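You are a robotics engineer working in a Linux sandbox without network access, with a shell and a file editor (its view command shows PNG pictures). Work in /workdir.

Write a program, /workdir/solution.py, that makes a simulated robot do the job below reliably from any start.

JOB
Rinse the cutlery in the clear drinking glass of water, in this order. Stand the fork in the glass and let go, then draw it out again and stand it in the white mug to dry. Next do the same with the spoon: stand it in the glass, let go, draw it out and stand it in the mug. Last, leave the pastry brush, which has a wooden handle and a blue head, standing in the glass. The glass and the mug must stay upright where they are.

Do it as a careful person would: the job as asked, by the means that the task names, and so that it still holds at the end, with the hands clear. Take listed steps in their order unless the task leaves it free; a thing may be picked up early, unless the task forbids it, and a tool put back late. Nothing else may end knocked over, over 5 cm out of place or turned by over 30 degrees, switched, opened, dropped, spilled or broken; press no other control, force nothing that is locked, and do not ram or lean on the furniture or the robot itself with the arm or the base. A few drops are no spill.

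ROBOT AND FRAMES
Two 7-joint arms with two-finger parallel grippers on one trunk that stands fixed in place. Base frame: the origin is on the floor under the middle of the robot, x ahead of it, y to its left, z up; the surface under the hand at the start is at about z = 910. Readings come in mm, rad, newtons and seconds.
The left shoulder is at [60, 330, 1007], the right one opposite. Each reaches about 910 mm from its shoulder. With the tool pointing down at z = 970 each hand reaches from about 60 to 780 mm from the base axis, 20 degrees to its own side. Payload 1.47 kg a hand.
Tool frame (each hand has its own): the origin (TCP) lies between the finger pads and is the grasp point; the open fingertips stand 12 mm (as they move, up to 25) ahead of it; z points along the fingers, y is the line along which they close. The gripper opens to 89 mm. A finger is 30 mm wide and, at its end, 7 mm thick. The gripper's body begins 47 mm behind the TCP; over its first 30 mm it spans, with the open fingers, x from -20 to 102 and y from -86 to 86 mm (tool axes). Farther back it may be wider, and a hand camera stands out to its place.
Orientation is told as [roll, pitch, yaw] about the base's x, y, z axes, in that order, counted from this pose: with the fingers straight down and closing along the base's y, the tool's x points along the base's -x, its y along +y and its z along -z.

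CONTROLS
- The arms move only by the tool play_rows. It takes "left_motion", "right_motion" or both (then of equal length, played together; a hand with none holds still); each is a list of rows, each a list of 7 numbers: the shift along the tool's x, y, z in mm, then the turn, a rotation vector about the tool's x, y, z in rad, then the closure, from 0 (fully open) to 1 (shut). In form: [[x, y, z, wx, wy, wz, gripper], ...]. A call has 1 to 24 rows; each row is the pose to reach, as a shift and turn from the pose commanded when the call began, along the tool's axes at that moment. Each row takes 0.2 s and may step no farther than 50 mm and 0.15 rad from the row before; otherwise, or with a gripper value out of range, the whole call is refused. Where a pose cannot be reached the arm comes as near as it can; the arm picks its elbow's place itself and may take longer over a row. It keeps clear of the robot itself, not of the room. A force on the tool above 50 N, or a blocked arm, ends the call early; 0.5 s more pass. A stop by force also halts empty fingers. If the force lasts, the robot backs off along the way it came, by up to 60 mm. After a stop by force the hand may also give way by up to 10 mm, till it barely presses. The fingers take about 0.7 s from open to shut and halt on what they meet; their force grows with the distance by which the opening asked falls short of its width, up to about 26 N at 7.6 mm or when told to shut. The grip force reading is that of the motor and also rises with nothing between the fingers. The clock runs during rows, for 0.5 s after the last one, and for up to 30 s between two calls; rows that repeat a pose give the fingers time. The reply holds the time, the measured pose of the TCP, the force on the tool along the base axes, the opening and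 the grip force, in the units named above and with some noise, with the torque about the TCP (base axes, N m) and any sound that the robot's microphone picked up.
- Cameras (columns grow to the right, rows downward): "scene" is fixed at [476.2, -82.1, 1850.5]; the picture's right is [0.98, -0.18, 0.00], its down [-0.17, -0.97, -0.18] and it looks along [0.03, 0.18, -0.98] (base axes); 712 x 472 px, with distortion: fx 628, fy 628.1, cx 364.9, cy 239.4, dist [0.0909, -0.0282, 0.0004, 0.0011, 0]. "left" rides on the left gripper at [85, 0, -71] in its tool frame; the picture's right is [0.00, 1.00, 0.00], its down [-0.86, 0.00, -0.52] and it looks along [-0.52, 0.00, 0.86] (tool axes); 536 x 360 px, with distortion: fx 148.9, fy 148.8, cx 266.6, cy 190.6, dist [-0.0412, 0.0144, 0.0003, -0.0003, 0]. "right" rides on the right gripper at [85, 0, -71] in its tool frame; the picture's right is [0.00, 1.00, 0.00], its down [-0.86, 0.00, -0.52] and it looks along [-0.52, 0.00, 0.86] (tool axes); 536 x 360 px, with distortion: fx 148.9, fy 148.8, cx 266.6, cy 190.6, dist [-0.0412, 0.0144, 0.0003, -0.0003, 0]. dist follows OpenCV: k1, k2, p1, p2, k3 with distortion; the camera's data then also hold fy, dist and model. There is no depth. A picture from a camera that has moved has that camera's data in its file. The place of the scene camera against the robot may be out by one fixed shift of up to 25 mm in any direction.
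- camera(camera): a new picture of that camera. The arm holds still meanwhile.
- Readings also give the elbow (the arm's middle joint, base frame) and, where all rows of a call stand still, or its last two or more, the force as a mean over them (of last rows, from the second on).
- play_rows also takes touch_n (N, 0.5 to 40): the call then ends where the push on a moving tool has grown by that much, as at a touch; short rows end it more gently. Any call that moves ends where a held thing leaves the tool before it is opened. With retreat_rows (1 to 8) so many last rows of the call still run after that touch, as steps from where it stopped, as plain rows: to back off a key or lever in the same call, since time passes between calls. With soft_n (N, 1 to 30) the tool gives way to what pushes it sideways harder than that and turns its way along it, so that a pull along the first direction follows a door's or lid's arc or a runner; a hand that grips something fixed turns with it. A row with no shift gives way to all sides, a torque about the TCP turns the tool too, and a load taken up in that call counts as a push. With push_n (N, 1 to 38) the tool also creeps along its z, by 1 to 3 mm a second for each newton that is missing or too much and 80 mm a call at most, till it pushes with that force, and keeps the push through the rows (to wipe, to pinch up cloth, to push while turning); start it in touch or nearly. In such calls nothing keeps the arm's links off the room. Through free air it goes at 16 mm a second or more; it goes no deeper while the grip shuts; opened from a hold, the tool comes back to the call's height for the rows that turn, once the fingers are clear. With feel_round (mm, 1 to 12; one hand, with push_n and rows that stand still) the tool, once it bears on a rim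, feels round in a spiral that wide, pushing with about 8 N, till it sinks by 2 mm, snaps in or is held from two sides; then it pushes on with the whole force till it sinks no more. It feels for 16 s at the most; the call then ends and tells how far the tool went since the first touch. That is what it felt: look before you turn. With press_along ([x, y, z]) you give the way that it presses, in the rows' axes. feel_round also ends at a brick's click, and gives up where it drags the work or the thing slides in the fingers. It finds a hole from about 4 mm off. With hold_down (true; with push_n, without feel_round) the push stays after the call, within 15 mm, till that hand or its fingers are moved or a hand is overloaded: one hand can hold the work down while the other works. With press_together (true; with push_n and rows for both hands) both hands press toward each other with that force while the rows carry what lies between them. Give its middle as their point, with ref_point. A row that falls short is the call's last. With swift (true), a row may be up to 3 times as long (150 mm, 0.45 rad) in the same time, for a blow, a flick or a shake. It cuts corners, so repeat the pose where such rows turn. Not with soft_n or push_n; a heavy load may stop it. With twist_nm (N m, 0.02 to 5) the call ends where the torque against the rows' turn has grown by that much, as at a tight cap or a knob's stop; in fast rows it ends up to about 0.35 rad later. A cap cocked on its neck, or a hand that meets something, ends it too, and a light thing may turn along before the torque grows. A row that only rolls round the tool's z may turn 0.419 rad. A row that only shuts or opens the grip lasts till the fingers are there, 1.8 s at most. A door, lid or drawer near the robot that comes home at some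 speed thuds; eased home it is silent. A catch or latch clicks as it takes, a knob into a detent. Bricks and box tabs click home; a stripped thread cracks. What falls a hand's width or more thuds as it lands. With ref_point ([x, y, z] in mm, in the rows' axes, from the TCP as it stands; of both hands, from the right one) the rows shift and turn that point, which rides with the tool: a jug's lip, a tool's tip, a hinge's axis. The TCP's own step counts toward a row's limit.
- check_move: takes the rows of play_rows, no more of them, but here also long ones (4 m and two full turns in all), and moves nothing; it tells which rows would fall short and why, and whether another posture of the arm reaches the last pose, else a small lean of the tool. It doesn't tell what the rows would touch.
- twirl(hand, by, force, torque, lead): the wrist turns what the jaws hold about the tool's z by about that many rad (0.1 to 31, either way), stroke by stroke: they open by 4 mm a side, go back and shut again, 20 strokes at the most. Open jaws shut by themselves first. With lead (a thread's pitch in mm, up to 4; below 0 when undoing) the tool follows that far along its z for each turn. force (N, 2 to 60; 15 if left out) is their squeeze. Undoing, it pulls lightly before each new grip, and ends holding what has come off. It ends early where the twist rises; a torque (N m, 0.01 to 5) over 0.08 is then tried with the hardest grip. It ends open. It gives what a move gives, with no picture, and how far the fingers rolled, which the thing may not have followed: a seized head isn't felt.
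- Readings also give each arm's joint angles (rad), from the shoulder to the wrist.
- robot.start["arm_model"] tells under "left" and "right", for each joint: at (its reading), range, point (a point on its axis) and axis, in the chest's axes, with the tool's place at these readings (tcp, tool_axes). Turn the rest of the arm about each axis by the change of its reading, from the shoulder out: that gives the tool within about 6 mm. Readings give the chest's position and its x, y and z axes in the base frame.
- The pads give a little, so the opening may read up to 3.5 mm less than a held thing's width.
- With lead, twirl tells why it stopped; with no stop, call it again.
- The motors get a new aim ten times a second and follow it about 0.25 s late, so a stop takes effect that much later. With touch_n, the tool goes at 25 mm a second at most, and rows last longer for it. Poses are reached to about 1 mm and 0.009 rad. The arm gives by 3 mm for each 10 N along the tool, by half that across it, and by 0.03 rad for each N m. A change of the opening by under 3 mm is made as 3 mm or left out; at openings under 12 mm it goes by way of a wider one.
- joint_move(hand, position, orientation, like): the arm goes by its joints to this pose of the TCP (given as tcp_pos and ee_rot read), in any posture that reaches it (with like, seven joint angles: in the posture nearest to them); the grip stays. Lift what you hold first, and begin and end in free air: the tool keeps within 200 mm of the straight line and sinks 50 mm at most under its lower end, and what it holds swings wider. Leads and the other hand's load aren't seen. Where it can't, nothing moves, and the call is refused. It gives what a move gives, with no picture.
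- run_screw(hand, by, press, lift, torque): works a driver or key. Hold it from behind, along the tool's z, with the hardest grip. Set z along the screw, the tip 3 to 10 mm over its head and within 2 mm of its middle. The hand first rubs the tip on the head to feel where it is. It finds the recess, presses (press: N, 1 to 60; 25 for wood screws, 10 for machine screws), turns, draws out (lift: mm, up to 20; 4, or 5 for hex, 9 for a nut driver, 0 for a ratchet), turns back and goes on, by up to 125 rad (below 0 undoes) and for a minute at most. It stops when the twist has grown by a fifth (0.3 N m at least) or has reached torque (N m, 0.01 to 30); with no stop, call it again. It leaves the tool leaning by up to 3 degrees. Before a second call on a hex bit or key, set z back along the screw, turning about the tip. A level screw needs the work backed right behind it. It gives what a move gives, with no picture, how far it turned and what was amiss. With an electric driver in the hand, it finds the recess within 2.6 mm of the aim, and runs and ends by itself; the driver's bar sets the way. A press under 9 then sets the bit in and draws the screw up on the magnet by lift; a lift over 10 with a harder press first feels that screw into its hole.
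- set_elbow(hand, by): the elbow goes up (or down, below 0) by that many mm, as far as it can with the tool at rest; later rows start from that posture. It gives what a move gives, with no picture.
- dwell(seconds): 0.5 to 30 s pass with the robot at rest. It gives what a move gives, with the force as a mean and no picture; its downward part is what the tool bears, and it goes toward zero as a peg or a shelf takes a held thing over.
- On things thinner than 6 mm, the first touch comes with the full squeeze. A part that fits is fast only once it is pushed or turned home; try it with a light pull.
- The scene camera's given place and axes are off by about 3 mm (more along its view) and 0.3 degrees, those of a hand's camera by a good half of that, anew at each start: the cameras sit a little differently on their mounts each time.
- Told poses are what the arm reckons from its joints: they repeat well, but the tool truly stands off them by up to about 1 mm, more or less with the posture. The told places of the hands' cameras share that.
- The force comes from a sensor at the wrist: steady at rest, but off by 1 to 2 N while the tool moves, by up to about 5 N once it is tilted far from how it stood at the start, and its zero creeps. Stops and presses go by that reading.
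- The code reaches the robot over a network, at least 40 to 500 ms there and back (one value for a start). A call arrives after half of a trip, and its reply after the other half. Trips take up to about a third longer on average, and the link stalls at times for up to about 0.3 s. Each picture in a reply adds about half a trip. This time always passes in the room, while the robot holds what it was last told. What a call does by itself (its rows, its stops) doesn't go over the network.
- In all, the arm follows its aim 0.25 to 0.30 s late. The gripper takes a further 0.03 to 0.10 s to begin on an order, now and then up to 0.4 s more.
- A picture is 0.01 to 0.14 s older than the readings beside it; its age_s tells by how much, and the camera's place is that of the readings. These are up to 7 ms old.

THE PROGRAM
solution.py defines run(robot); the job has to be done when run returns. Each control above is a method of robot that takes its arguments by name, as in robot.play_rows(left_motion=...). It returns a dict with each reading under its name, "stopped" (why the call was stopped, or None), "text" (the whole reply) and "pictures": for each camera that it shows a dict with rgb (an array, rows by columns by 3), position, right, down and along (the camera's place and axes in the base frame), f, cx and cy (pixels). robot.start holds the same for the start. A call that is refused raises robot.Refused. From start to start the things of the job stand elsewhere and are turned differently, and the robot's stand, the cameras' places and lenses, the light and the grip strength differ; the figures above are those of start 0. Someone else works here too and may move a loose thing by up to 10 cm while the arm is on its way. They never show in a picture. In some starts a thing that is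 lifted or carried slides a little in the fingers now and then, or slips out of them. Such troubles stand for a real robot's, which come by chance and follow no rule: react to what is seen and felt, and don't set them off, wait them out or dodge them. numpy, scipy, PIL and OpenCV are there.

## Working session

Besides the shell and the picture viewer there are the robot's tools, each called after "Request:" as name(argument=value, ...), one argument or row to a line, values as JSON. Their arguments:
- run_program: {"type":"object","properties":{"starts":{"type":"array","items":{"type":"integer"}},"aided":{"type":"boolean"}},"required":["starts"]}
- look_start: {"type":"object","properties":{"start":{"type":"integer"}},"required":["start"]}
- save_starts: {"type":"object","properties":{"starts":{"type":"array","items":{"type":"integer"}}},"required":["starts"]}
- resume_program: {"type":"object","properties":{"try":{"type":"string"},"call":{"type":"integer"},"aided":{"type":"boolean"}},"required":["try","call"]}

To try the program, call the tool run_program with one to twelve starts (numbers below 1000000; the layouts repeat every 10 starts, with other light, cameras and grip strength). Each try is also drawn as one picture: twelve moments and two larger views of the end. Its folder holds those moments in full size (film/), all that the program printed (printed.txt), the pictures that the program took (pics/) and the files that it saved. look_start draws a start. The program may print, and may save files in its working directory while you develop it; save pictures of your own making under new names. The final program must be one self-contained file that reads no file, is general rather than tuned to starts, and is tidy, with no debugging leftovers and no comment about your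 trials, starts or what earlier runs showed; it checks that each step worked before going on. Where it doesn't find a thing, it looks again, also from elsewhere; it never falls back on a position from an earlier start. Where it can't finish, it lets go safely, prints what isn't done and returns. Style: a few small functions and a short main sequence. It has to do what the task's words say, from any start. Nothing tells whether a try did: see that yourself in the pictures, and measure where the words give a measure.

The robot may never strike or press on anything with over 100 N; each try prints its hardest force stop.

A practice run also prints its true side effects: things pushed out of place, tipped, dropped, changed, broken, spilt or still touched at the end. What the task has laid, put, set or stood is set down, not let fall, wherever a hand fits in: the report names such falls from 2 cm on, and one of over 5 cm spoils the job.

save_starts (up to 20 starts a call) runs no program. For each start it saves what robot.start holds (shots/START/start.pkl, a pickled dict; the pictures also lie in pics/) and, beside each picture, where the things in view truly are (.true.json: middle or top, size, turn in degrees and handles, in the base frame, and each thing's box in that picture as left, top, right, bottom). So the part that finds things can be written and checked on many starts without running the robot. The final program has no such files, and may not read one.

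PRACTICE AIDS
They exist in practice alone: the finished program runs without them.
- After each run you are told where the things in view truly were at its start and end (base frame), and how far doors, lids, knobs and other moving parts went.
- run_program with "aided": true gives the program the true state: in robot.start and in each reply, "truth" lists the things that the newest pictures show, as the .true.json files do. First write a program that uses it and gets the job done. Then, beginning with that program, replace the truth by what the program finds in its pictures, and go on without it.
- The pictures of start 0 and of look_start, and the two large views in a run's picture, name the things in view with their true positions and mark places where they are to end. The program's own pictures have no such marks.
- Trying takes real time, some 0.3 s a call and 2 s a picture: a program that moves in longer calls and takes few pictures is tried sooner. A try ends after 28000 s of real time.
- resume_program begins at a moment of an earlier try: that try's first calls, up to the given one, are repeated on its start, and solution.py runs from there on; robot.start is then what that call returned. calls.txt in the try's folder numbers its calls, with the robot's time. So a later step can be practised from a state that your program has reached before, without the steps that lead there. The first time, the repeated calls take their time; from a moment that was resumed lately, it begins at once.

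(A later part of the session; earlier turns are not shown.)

```bash
cd /workdir/dev; ls -la; wc -l p*.py; cat build.sh; cat p1_geom.py p2_kin.py
```

```text
total 372
drwxr-xr-x 3 agent agent  4096 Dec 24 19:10 .
drwxr-xr-x 7 agent agent  4096 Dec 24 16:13 ..
-rw-r--r-- 1 agent agent  1313 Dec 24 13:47 a1.py
-rw-r--r-- 1 agent agent  1722 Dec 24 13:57 a2.py
-rw-r--r-- 1 agent agent  1700 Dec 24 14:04 a3.py
-rw-r--r-- 1 agent agent   301 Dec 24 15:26 build.sh
-rw-r--r-- 1 agent agent  1072 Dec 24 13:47 common.py
-rw-r--r-- 1 agent agent 56969 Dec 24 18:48 core.py
-rw-r--r-- 1 agent agent   690 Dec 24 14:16 crop.py
-rw-r--r-- 1 agent agent  1448 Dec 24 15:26 data.py
-rw-r--r-- 1 agent agent  1405 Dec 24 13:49 e1.py
-rw-r--r-- 1 agent agent  2299 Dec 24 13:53 e2.py
-rw-r--r-- 1 agent agent  2900 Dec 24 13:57 e3.py
-rw-r--r-- 1 agent agent   260 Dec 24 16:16 ed.py
-rw-r--r-- 1 agent agent  2891 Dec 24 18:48 fake.py
-rw-r--r-- 1 agent agent  1123 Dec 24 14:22 heads.py
-rw-r--r-- 1 agent agent  3571 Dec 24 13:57 lib.py
drwxr-xr-x 2 agent agent  4096 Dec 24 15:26 old
-rw-r--r-- 1 agent agent   934 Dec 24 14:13 ov.py
-rw-r--r-- 1 agent agent   860 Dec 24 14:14 ov2.py
-rw-r--r-- 1 agent agent  2334 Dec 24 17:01 p1_geom.py
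-rw-r--r-- 1 agent agent  5208 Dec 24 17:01 p2_kin.py
-rw-r--r-- 1 agent agent  7751 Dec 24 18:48 p3_things.py
-rw-r--r-- 1 agent agent  6524 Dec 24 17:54 p3b_view.py
-rw-r--r-- 1 agent agent  1784 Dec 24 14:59 p3c_fit.py
-rw-r--r-- 1 agent agent 12120 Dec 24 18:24 p4_arm.py
-rw-r--r-- 1 agent agent  2501 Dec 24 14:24 p5_aided.py
-rw-r--r-- 1 agent agent  9978 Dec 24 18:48 p5_see.py
-rw-r--r-- 1 agent agent 13054 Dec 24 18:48 p6_job.py
-rw-r--r-- 1 agent agent  1505 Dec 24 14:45 p7_test.py
-rw-r--r-- 1 agent agent   781 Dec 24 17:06 p8_lay.py
-rw-r--r-- 1 agent agent  6427 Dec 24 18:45 p9_dev.py
-rw-r--r-- 1 agent agent   903 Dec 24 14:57 rims.py
-rw-r--r-- 1 agent agent   992 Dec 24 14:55 shape.py
-rw-r--r-- 1 agent agent   982 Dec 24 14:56 shape2.py
-rw-r--r-- 1 agent agent   693 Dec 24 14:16 sheet.py
-rw-r--r-- 1 agent agent  1895 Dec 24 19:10 stats.py
-rw-r--r-- 1 agent agent   845 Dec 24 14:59 t1.py
-rw-r--r-- 1 agent agent  1058 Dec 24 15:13 t10.py
-rw-r--r-- 1 agent agent   790 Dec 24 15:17 t11.py
-rw-r--r-- 1 agent agent  1206 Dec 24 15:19 t12.py
-rw-r--r-- 1 agent agent  1816 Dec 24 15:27 t13.py
-rw-r--r-- 1 agent agent   565 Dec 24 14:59 t2.py
-rw-r--r-- 1 agent agent  2434 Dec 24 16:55 t20.py
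-rw-r--r-- 1 agent agent  1145 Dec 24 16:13 t21.py
-rw-r--r-- 1 agent agent   965 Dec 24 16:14 t22.py
-rw-r--r-- 1 agent agent  1938 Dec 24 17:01 t23.py
-rw-r--r-- 1 agent agent  1099 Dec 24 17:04 t24.py
-rw-r--r-- 1 agent agent  2952 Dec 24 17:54 t25.py
-rw-r--r-- 1 agent agent   620 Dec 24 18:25 t26.py
-rw-r--r-- 1 agent agent   837 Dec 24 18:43 t27.py
-rw-r--r-- 1 agent agent   494 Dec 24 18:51 t28.py
-rw-r--r-- 1 agent agent  1613 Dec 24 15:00 t3.py
-rw-r--r-- 1 agent agent  1390 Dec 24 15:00 t4.py
-rw-r--r-- 1 agent agent   644 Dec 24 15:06 t5.py
-rw-r--r-- 1 agent agent  1607 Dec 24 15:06 t6.py
-rw-r--r-- 1 agent agent  1984 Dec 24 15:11 t7.py
-rw-r--r-- 1 agent agent   507 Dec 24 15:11 t8.py
-rw-r--r-- 1 agent agent  1876 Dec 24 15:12 t9.py
-rw-r--r-- 1 agent agent   121 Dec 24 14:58 v0.py
-rw-r--r-- 1 agent agent  1318 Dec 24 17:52 v1.py
-rw-r--r-- 1 agent agent   890 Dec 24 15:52 v2.py
-rw-r--r-- 1 agent agent   391 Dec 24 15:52 v3.py
-rw-r--r-- 1 agent agent   365 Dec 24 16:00 v4.py
-rw-r--r-- 1 agent agent   535 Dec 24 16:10 v5.py
-rw-r--r-- 1 agent agent  1246 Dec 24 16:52 v6.py
-rw-r--r-- 1 agent agent  1326 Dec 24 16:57 v7.py
-rw-r--r-- 1 agent agent  1771 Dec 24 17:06 v8.py
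-rw-r--r-- 1 agent agent  1443 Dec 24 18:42 v9.py
   89 p1_geom.py
   91 p2_kin.py
  163 p3_things.py
  112 p3b_view.py
   36 p3c_fit.py
  250 p4_arm.py
   35 p5_aided.py
  208 p5_see.py
  290 p6_job.py
   31 p7_test.py
   16 p8_lay.py
  125 p9_dev.py
 1446 total
cd /workdir/dev; cat p1_geom.py p2_kin.py p3_things.py p3b_view.py p4_arm.py p5_see.py p6_job.py > core.py
if [ "$1" = final ]; then cp core.py ../solution.py; else cat core.py p9_dev.py > ../solution.py; fi
if [ "$1" = truth ]; then sed -i 's/^USE_TRUTH = False/USE_TRUTH = True/' ../solution.py; fi
import copy
import itertools

import cv2
import numpy as np
from scipy.spatial.transform import Rotation

COUNTER = 910.0
TOOL_DOWN = np.diag([-1.0, 1.0, -1.0, 1.0])


class Trouble(Exception):
    """A step did not work."""


# ---------------------------------------------------------------- poses (4 x 4, mm)

def shift(x=0.0, y=0.0, z=0.0):
    pose = np.eye(4)
    pose[:3, 3] = x, y, z
    return pose


def turn(axes, *degrees):
    pose = np.eye(4)
    pose[:3, :3] = Rotation.from_euler(axes, np.squeeze(degrees), degrees=True).as_matrix()
    return pose


def shifts(x=0.0, y=0.0, z=0.0):
    offsets = np.stack(np.broadcast_arrays(x, y, z), -1)
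    poses = np.tile(np.eye(4), (len(offsets), 1, 1))
    poses[:, :3, 3] = offsets
    return poses


def turns(axis, degrees):
    poses = np.tile(np.eye(4), (len(degrees), 1, 1))
    poses[:, :3, :3] = Rotation.from_euler(axis, np.c_[degrees], degrees=True).as_matrix()
    return poses


def inverse(pose):
    return np.linalg.inv(pose)


def place(poses, points):
    """The points, given in each of the poses' frames, in the outer frame."""
    return points @ np.swapaxes(poses[..., :3, :3], -1, -2) + poses[..., None, :3, 3]


def rotation_vector(matrices):
    return Rotation.from_matrix(matrices[..., :3, :3]).as_rotvec()


def between(a, b, share):
    """The pose at that share of the way from a to b."""
    pose = a + (b - a) * share
    step = rotation_vector(inverse(a) @ b) * share
    pose[..., :3, :3] = a[..., :3, :3] @ Rotation.from_rotvec(step).as_matrix()
    return pose


def gap(a, b):
    """Distance (mm) and angle (rad) between two poses."""
    step = inverse(a) @ b
    return np.linalg.norm(step[:3, 3]), np.linalg.norm(rotation_vector(step))


def aimed(point, heading, pitch):
    """Tool pose with the fingers swung up from straight down toward a heading, camera on top."""
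    return shift(*point) @ turn("ZY", heading + 180, pitch) @ TOOL_DOWN


def unit(vectors):
    return vectors / np.linalg.norm(vectors, axis=-1, keepdims=True)


def climb(vector):
    """The turn about y that takes the x axis to the vector."""
    return turn("Y", -np.degrees(np.arctan2(vector[2], vector[0])))


def bearing(vector):
    return np.degrees(np.arctan2(vector[1], vector[0]))


def shortfall(value, wanted):
    return np.maximum(wanted - value, 0)

# ---------------------------------------------------------------- arm model

def hand_balls(opening):
    """Balls (x, y, z, radius) that cover the gripper, in the tool frame."""
    half = opening / 2
    balls = [(-45, 0, -100, 24), (88, 0, -82, 24), (58, 0, -107, 12)]
    balls += [(0, 0, z, 45) for z in (-170, -215, -262)]
    for side in (-1, 1):
        balls += [(x, side * (half + 4), z, 8) for x in (-8, 8) for z in (17, 2, -13)]
        balls += [(0, side * (half + 16), -30, 15), (0, side * (39 + 0.75 * half), -45 - half / 2, 15)]
        balls += [(0, side * 23, z, radius) for z, radius in ((-70, 30), (-100, 32), (-130, 35))]
    return np.array(balls, float)


class Chain:
    """Kinematics of one arm, for many postures at once."""

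    def __init__(self, model, chest):
        self.at = np.array(model["at"])
        self.low, self.high = np.array(model["range"]).T
        self.low[1] = max(self.low[1], -1.15)   # keeps the elbow from going far behind the back
        self.points = np.array(model["point"]) + chest
        self.axes = unit(np.array(model["axis"]))
        self.tool = shift(*np.add(model["tcp"], chest))
        self.tool[:3, :3] = Rotation.from_matrix(np.transpose(model["tool_axes"])).as_matrix()
        self.twists = np.zeros((7, 4, 4))
        self.twists[:, :3, :3] = np.cross(np.eye(3), self.axes[:, None])
        self.twists[:, :3, 3] = np.cross(self.points, self.axes)
        shoulder, top, elbow, wrist = self.points[[0, 2, 3, 5]]
        upper, fore = top - shoulder, self.axes[4] * ((wrist - elbow) @ self.axes[4])
        out_elbow, out_wrist = np.sign(shoulder[1]) * self.axes[[3, 5]]
        cover = [(1, shoulder, 80), (1, shoulder + 0.45 * upper, 65), (2, shoulder + 0.75 * upper + 50 * out_elbow, 65),
                 (2, elbow + 95 * out_elbow, 62), (3, elbow + 15 * out_elbow, 65), (3, wrist - 0.8 * fore, 65),
                 (3, wrist - 0.8 * fore + 85 * out_elbow, 55),
                 (4, wrist - 0.52 * fore + 15 * out_wrist, 58), (4, wrist - 0.26 * fore + 70 * out_wrist, 50),
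                 (4, wrist + 65 * out_wrist, 55), (5, wrist, 56)]
        self.cover_links, self.cover_points, self.cover_radii = (np.array(column) for column in zip(*cover))

    def links(self, q):
        angle = (q - self.at)[..., None, None]
        steps = np.eye(4) + np.sin(angle) * self.twists + (1 - np.cos(angle)) * (self.twists @ self.twists)
        return np.stack(list(itertools.accumulate(np.moveaxis(steps, -3, 0), np.matmul)), -3)

    def pose(self, q):
        return self.links(q)[..., 6, :, :] @ self.tool

    def solve(self, goals, q, rounds):
        """Move the postures onto the goal poses by least joint motion; also tells what is left."""
        for _ in range(rounds):
            links = self.links(q)
            tool = links[:, 6] @ self.tool
            miss = np.c_[goals[:, :3, 3] - tool[:, :3, 3], 200 * rotation_vector(goals @ inverse(tool))]
            axes = (links[..., :3, :3] @ self.axes[..., None])[..., 0]
            levers = tool[:, None, :3, 3] - place(links, self.points[:, None])[:, :, 0]
            effect = np.concatenate([np.cross(axes, levers), 200 * axes], 2)
            damped = effect.swapaxes(1, 2) @ effect + 100 * np.eye(6)
            step = (effect @ np.linalg.solve(damped, miss[..., None]))[..., 0]
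            q = q + step / np.maximum(1, np.abs(step).max(1, keepdims=True) / 0.4)
        return q, np.linalg.norm(miss, axis=1)

    def first_guess(self, goals, swivel):
        """Elbow-up postures that face the goals, with the hand rolled about right."""
        q = np.tile([0.0, 0.1, 0.0, 1.5, 0.0, 1.2, 0.0], (len(goals), 1))
        wrist = place(goals, np.array([[0, 0, -240.0]]))[:, 0] - self.points[0]
        q[:, 0] = np.arctan2(wrist[:, 1], wrist[:, 0]) * self.axes[0, 2] - swivel
        q[:, 2] = swivel
        left = inverse(self.pose(q)) @ goals
        roll = np.arctan2(left[:, 1, 0] - left[:, 0, 1], left[:, 0, 0] + left[:, 1, 1])
        q[:, 6] = roll * np.sign(self.axes[6] @ self.tool[:3, 2])
        return q

    def follow(self, ways, swivel):
        """Postures along each way (a row of poses) and whether the way can be followed."""
        q, miss = self.solve(ways[:, 0], self.first_guess(ways[:, 0], swivel), 25)
        q[:, 6] = (q[:, 6] + np.pi) % (2 * np.pi) - np.pi
        postures, fine = [q], miss < 1
        for k, share in itertools.product(range(1, ways.shape[1]), (1 / 3, 2 / 3, 1)):
            q, miss = self.solve(between(ways[:, k - 1], ways[:, k], share), q, 5)
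            fine &= (miss < 1) & (np.abs(q - postures[-1]).max(1) < 0.7)
            postures.append(q)
        return np.stack(postures, 1), fine

    def balls(self, q, at_tool):
        """Balls that cover the arm in these postures; at_tool ride in the tool frame."""
        links = self.links(q)
        centres = np.concatenate([place(links[..., self.cover_links, :, :], self.cover_points[:, None])[..., 0, :],
                                  place(links[..., 6, :, :] @ self.tool, at_tool[:, :3])], -2)
        radii = np.r_[self.cover_radii, at_tool[:, 3]]
        return np.concatenate([centres, np.broadcast_to(radii[:, None], centres.shape[:-1] + (1,))], -1)
```

```bash
cd /workdir/dev; cat p6_job.py
```

```text
# ---------------------------------------------------------------- from and to the counter

def picking_ways(utensil):
    """Ways down to grips with the fingertips on the counter astride the utensil, and how little each is liked."""
    ways, dislike = [], []
    course = shift(*utensil.centre) @ turn("Z", stance(utensil.pose)[0])
    for along, pitch, roll, camera in itertools.product((0, -12, 10, -30, -70), (0, -10, 10, -20, 20), (0, -8, 8), (0, 180)):
        grip = course @ shift(utensil.neck + along) @ turn("YXZ", pitch, roll, camera) @ TOOL_DOWN @ shift(z=-17)
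        tips = place(grip, np.array([(x, y, 25.0) for x in (-15, 15) for y in (-20, 20)]))
        grip = shift(z=COUNTER - tips[:, 2].min()) @ grip
        ways.append([shift(z=25) @ grip @ shift(z=-95), shift(z=25) @ grip, grip, shift(z=110) @ grip])
        bite = utensil.at(utensil.neck + along)[2] + 30 * np.sin(np.radians(min(pitch, 0)))
        dislike.append(abs(along) / 6 + (pitch / 12) ** 2 + abs(roll) / 5 + 2 * shortfall(bite, 4))
    return np.array(ways), dislike


def pick(cell, utensil):
    """Take the utensil by its neck, with the right hand if that reaches it."""
    opening, others = utensil.width(utensil.neck) + 26, cell.loose_balls(utensil)
    for arm in (cell.right, cell.left):
        arm.other.park()
        arm.grip(opening)
        if attempt(cell, arm.go, *picking_ways(utensil), hand_balls(opening), others, True):
            break
    else:
        rule_out(utensil, "out of reach")
    for _ in range(5):
        best = arm.go(*picking_ways(utensil), hand_balls(opening), others, True)[0]
        view = cell.look(arm.side)
        for vessel in cell.vessels:
            find(cell, vessel, view, 28)
        was = utensil.pose
        if not find(cell, utensil, view, NEAR_SPAN):
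            rule_out(utensil, "not where it was")
        if np.less(gap(was, utensil.pose), (10, 0.1)).all():
            break
    _, near, grip, lifted = picking_ways(utensil)[0][best]
    if (arm.move(near, shift(z=10) @ grip, step=5, touch=6)
            or not arm.move(shift(z=-6) @ grip, step=0.8, touch=3) or arm.tcp[2, 3] > grip[2, 3] + 7):
        raise Trouble(f"the fingers did not come down on the counter beside the {utensil.name}")
    arm.take(utensil, utensil.pose)
    arm.move(lifted)


def lay_down(arm):
    """Set the held utensil down on a free part of the counter."""
    cell, riding = arm.cell, arm.riding()
    ways, dislike = [], []
    for x, y, heading, slope, face in itertools.product((450, 510), (-40, 30, 100), range(0, 360, 45), (0, 20, 40), (0, 180)):
        tool = shift(x, y) @ turn("ZYX", heading, slope, face) @ inverse(arm.hold)
        tool = shift(z=COUNTER - (place(tool, riding[:, :3])[:, 2] - riding[:, 3]).min()) @ tool
        ways.append([shift(z=100) @ tool, tool, shift(z=20) @ tool @ shift(z=-70)])
        dislike.append(((tool @ arm.hold)[2, 3] - COUNTER) / 4 + slope / 4 + face / 40)
    arm.other.park()
    _, down, away = ways[arm.go(ways, dislike, riding, cell.loose_balls(), True)[0]]
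    arm.move(shift(z=-30) @ down, step=3, touch=8)
    pose = arm.tcp @ arm.hold
    utensil = arm.let_go(36)
    utensil.pose, utensil.dropped = shift(*pose[:2, 3], COUNTER) @ turn("Z", stance(pose)[0]), True
    arm.move(away)


# ---------------------------------------------------------------- from hand to hand

def handle_grip(utensil, face, slant=35):
    """Tool pose, in the utensil's frame, that takes the end of the handle from behind and below."""
    return shift(*utensil.at(utensil.along[0] + 19)) @ turn("XYZ", face, 90 - slant, 180) @ shift(z=-4)


def taking_way(grip):
    return [grip @ shift(z=-75), grip, shift(z=40) @ grip]


def offer(giver, taker):
    """Hold the utensil out, handle up, and have the taker look at it; tells the grip that the taker is to have."""
    cell, utensil = giver.cell, giver.load
    giver.hold = likely_holds(giver)[0]
    rolls = [(0, 0), (180, 180)] if abs(giver.hold[1, 1]) > 0.7 else itertools.product((90, 270), (0, 180))
    offers = []
    for x, y, z, heading, slope, (roll, face) in itertools.product(
            (440, 490, 540), (-20, 40, 100), (1030, 1070, 1120, 1170), (-60, -80, -100), (40, 55, 15), rolls):
        pose = shift(x, y, z) @ turn("ZYX", heading, slope, roll)
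        tool = pose @ inverse(giver.hold)
        dislike = abs(x - 490) / 40 + abs(y - 40) / 60 + (z - 1030) / 50 + 4 * (slope < 30) + 12 * max(tool[2, 2] + 0.2, 0)
        offers.append((dislike, [tool @ shift(z=-65), tool], taking_way(pose @ handle_grip(utensil, face))))
    dislike, giving, taking = map(np.array, zip(*sorted(offers, key=lambda offer: offer[0])[:250]))
    dislike += taker.rate(taking, hand_balls(45), cell.loose_balls())[0]
    best, postures = giver.go(giving, dislike, giver.riding(), cell.loose_balls())
    taker.grip(45)
    show(giver, giving[best, 1], postures, place(giving[best, 1] @ giver.hold, utensil.spine)[25])
    return taking[best, 1]


def hand_over(giver, taker):
    cell, utensil = giver.cell, giver.load
    planned = offer(giver, taker)
    pose, slants = giver.tcp @ giver.hold, np.array([35, 27, 43])
    face = min((0, 180), key=lambda face: gap(pose @ handle_grip(utensil, face), planned)[1])
    taking = [taking_way(pose @ handle_grip(utensil, face, slant)) for slant in slants]
    others = np.vstack([cell.loose_balls(), giver.body()])
    _, grip, lifted = taking[taker.go([way[:2] for way in taking], abs(slants - 35) / 2, hand_balls(45), others)[0]]
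    taker.move(grip)
    taker.take(utensil, pose)
    giver.let_go(40)
    giver.move(giver.tcp @ shift(z=-65))
    taker.move(lifted)


# ---------------------------------------------------------------- into and out of a vessel

LEANS = np.array([15, 21, 27])


def standing_ways(arm, vessel, paths):
    """Tool ways for paths of the utensil into the vessel, and away again."""
    tools = shift(*vessel.centre) @ paths @ inverse(arm.hold)
    return np.concatenate([tools, tools[..., -1:, :, :] @ shift(z=-70)], -3)


def heading_dislike(cell, utensil, vessel, heading, short):
    """The fork leaves room in the mug for the spoon; by the kettle, a far mug can be watched only from the front."""
    liked = -20 if vessel is cell.glass else -15 if utensil is cell.fork else -75
    crowded = any(apart(heading, other) < 40 for other in cell.standing_in(vessel))
    unwatched = vessel is cell.mug and vessel.centre[0] - short > 700 and abs(heading) < 65
    return abs(heading - liked) / 20 + short / 100 + 20 * crowded + 8 * unwatched


def hover(arm, vessel):
    """Hold the utensil over the vessel, or short of it, and see both; tells the path in and the view."""
    cell, utensil = arm.cell, arm.load
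    paths, dislike = [], []
    for lean, face in itertools.product(LEANS, (0, 180)):
        path = way_in(utensil, vessel, lean, face)
        camera_below = (path[1] @ inverse(arm.hold))[2, 0] < 0
        for heading, short in itertools.product(range(-120, 91, 10), (0, 130)):
            paths.append(turn("Z", heading) @ [shift(-short - 45) @ path[0], shift(-short) @ path[0], *path])
            dislike.append(abs(lean - 18) / 6 + 3 * camera_below + heading_dislike(cell, utensil, vessel, heading, short))
    ways = standing_ways(arm, vessel, np.array(paths))
    best, postures = arm.go(ways, dislike, hand_balls(36), cell.loose_balls())
    own = cell.look(arm.side)
    head = place(ways[best, 1] @ arm.hold, utensil.spine)[-8]
    view = show(arm, ways[best, 1], postures, (*head[:2], vessel.rim + 60))
    if refind(cell, vessel, [view, own]) > 25:
        raise Trouble(f"the {vessel.name} stands elsewhere")
    return paths[best][2:], view


def stand(arm, vessel):
    """Lower the utensil to the floor of the vessel, lean it to the rim and let go."""
    cell, utensil = arm.cell, arm.load
    path, before = hover(arm, vessel)
    way = standing_ways(arm, vessel, path)
    if np.isinf(arm.rate(way[None], hand_balls(36), arm.around())[0][0]):
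        raise Trouble(f"the way into the {vessel.name} is not clear")
    over, down = way[:2]
    arm.move(over, step=10)
    touched = (arm.move(shift(z=18) @ down, step=5, touch=5) or arm.move(shift(z=-26) @ down, step=0.8, touch=2.5))
    rise = arm.tcp[2, 3] - down[2, 3]
    if not touched or rise > 30:
        raise Trouble(f"the {utensil.name} did not come down on the floor of the {vessel.name}")
    if refind(cell, vessel, [cell.look(arm.other.side), cell.look(arm.side)]) > 10:
        raise Trouble(f"the {vessel.name} stands elsewhere")
    arm.hold = arm.hold @ shift(x=rise / -path[1][2, 0])
    down, rest = standing_ways(arm, vessel, path)[1:3]
    arm.move(shift(z=1.5) @ down, rest, step=6)
    utensil.lost = True
    release(arm, vessel)
    view = cell.look(arm.other.side)
    refind(cell, vessel, [view, cell.look(arm.side)])
    utensil.lost = fit_standing(utensil, vessel, [view.since(before)], *stance(utensil.pose), 20)[0] < 0.25


def release(arm, vessel):
    set_standing(arm.load, vessel, *stance(arm.tcp @ arm.hold))
    arm.let_go(36)
    arm.move(arm.tcp @ shift(z=-70))


def regrip(arm, utensil):
    """Take a standing utensil by its handle; tells the tool's way up and out of the vessel."""
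    cell, vessel, pose = arm.cell, utensil.vessel, utensil.pose
    heading, face = stance(pose)
    grip = handle_grip(utensil, face)
    paths = [shift(*vessel.centre) @ turn("Z", heading) @ way_in(utensil, vessel, lean, face) @ grip for lean in LEANS]
    ways = [[pose @ grip @ shift(z=-70), pose @ grip, shift(z=8) @ down, over] for over, down, _ in paths]
    arm.other.park()
    _, grip, *out = ways[arm.go(ways, abs(LEANS - 20) / 6, hand_balls(45), cell.loose_balls(utensil))[0]]
    arm.grip(45)
    arm.move(grip, step=12)
    utensil.lost = True
    arm.take(utensil, pose)
    utensil.lost = False
    return out


def draw_out(arm, utensil):
    arm.move(*regrip(arm, utensil), step=10)


def seek_in(cell, utensil):
    """Feel for a utensil that should stand in a vessel, then look and feel again; one that fell in is drawn out."""
    vessel = utensil.vessel
    utensil.sought += 1
    if utensil.sought > 2:
        utensil.vessel, utensil.sought = None, 0
    elif utensil.sought == 2 and see_standing(cell, utensil):
        utensil.lost = False
    elif utensil.dropped:
        draw_out(cell.left, utensil)
    else:
        regrip(cell.left, utensil)
        release(cell.left, vessel)


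# ---------------------------------------------------------------- the job

def withdraw(arm):
    """Get a hand out of close quarters after a step has gone wrong."""
    cell = arm.cell
    if arm.load:
        lack = COUNTER + 125 - place(arm.tcp @ arm.hold, arm.load.spine)[:, 2].min()
        if lack > 10 and clearance(arm.balls(arm.q, arm.riding())[-11:], cell.placed_vessels(), cell.loose_balls()) < 10:
            arm.move(shift(z=lack) @ arm.tcp, step=10)
    elif arm.opening == 0 or arm.reached_in and clearance(arm.body()[11:], cell.placed_vessels(), arm.around()) < 15:
        arm.grip(max(arm.opening, 36))
        arm.move(arm.tcp @ shift(z=-75))


def next_step(cell, utensil, vessel):
    left, right = cell.arms
    missing = [thing for thing in (*cell.vessels, utensil) if thing.lost]
    if missing:
        (seek_in if missing[0].vessel else seek)(cell, missing[0])
    elif left.load and left.gripped() < -45 and left.fumbles < 5:
        stand(left, vessel)
    elif left.load or right.load and (right.gripped() < -28 or right.fumbles >= 4):
        lay_down(left if left.load else right)
    elif right.load:
        hand_over(right, left)
    elif utensil.vessel:
        draw_out(left, utensil)
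    else:
        pick(cell, utensil)


def attempt(cell, step, *arguments):
    """Run a step; tells whether it worked."""
    try:
        step(*arguments)
    except (Trouble, cell.robot.Refused) as trouble:
        print(trouble)
        return False
    return True


def bring(cell, utensil, vessel):
    """Step on, from whatever has happened, till the utensil is seen standing in the vessel; tells whether it is."""
    cell.setbacks = 0
    while utensil.lost or utensil.vessel is not vessel:
        if cell.setbacks > 10:
            return False
        if not attempt(cell, next_step, cell, utensil, vessel):
            cell.setbacks += 1
            for arm in cell.arms:
                arm.fumbles += 1
                attempt(cell, withdraw, arm)
    return True


def clear_hands(cell):
    for arm in (cell.right, cell.left):
        if arm.load:
            attempt(cell, lay_down, arm)
        attempt(cell, arm.park)


def run(robot):
    cell = Cell(robot)
    steps = [(cell.fork, cell.glass), (cell.fork, cell.mug),
             (cell.spoon, cell.glass), (cell.spoon, cell.mug),
             (cell.brush, cell.glass)]
    for thing in (*cell.vessels, *cell.utensils):
        attempt(cell, seek, cell, thing)
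    while steps and bring(cell, *steps[0]):
        steps.pop(0)
    clear_hands(cell)
    for utensil, vessel in steps:
        print(f"not done: {utensil.name} into {vessel.name}")
```

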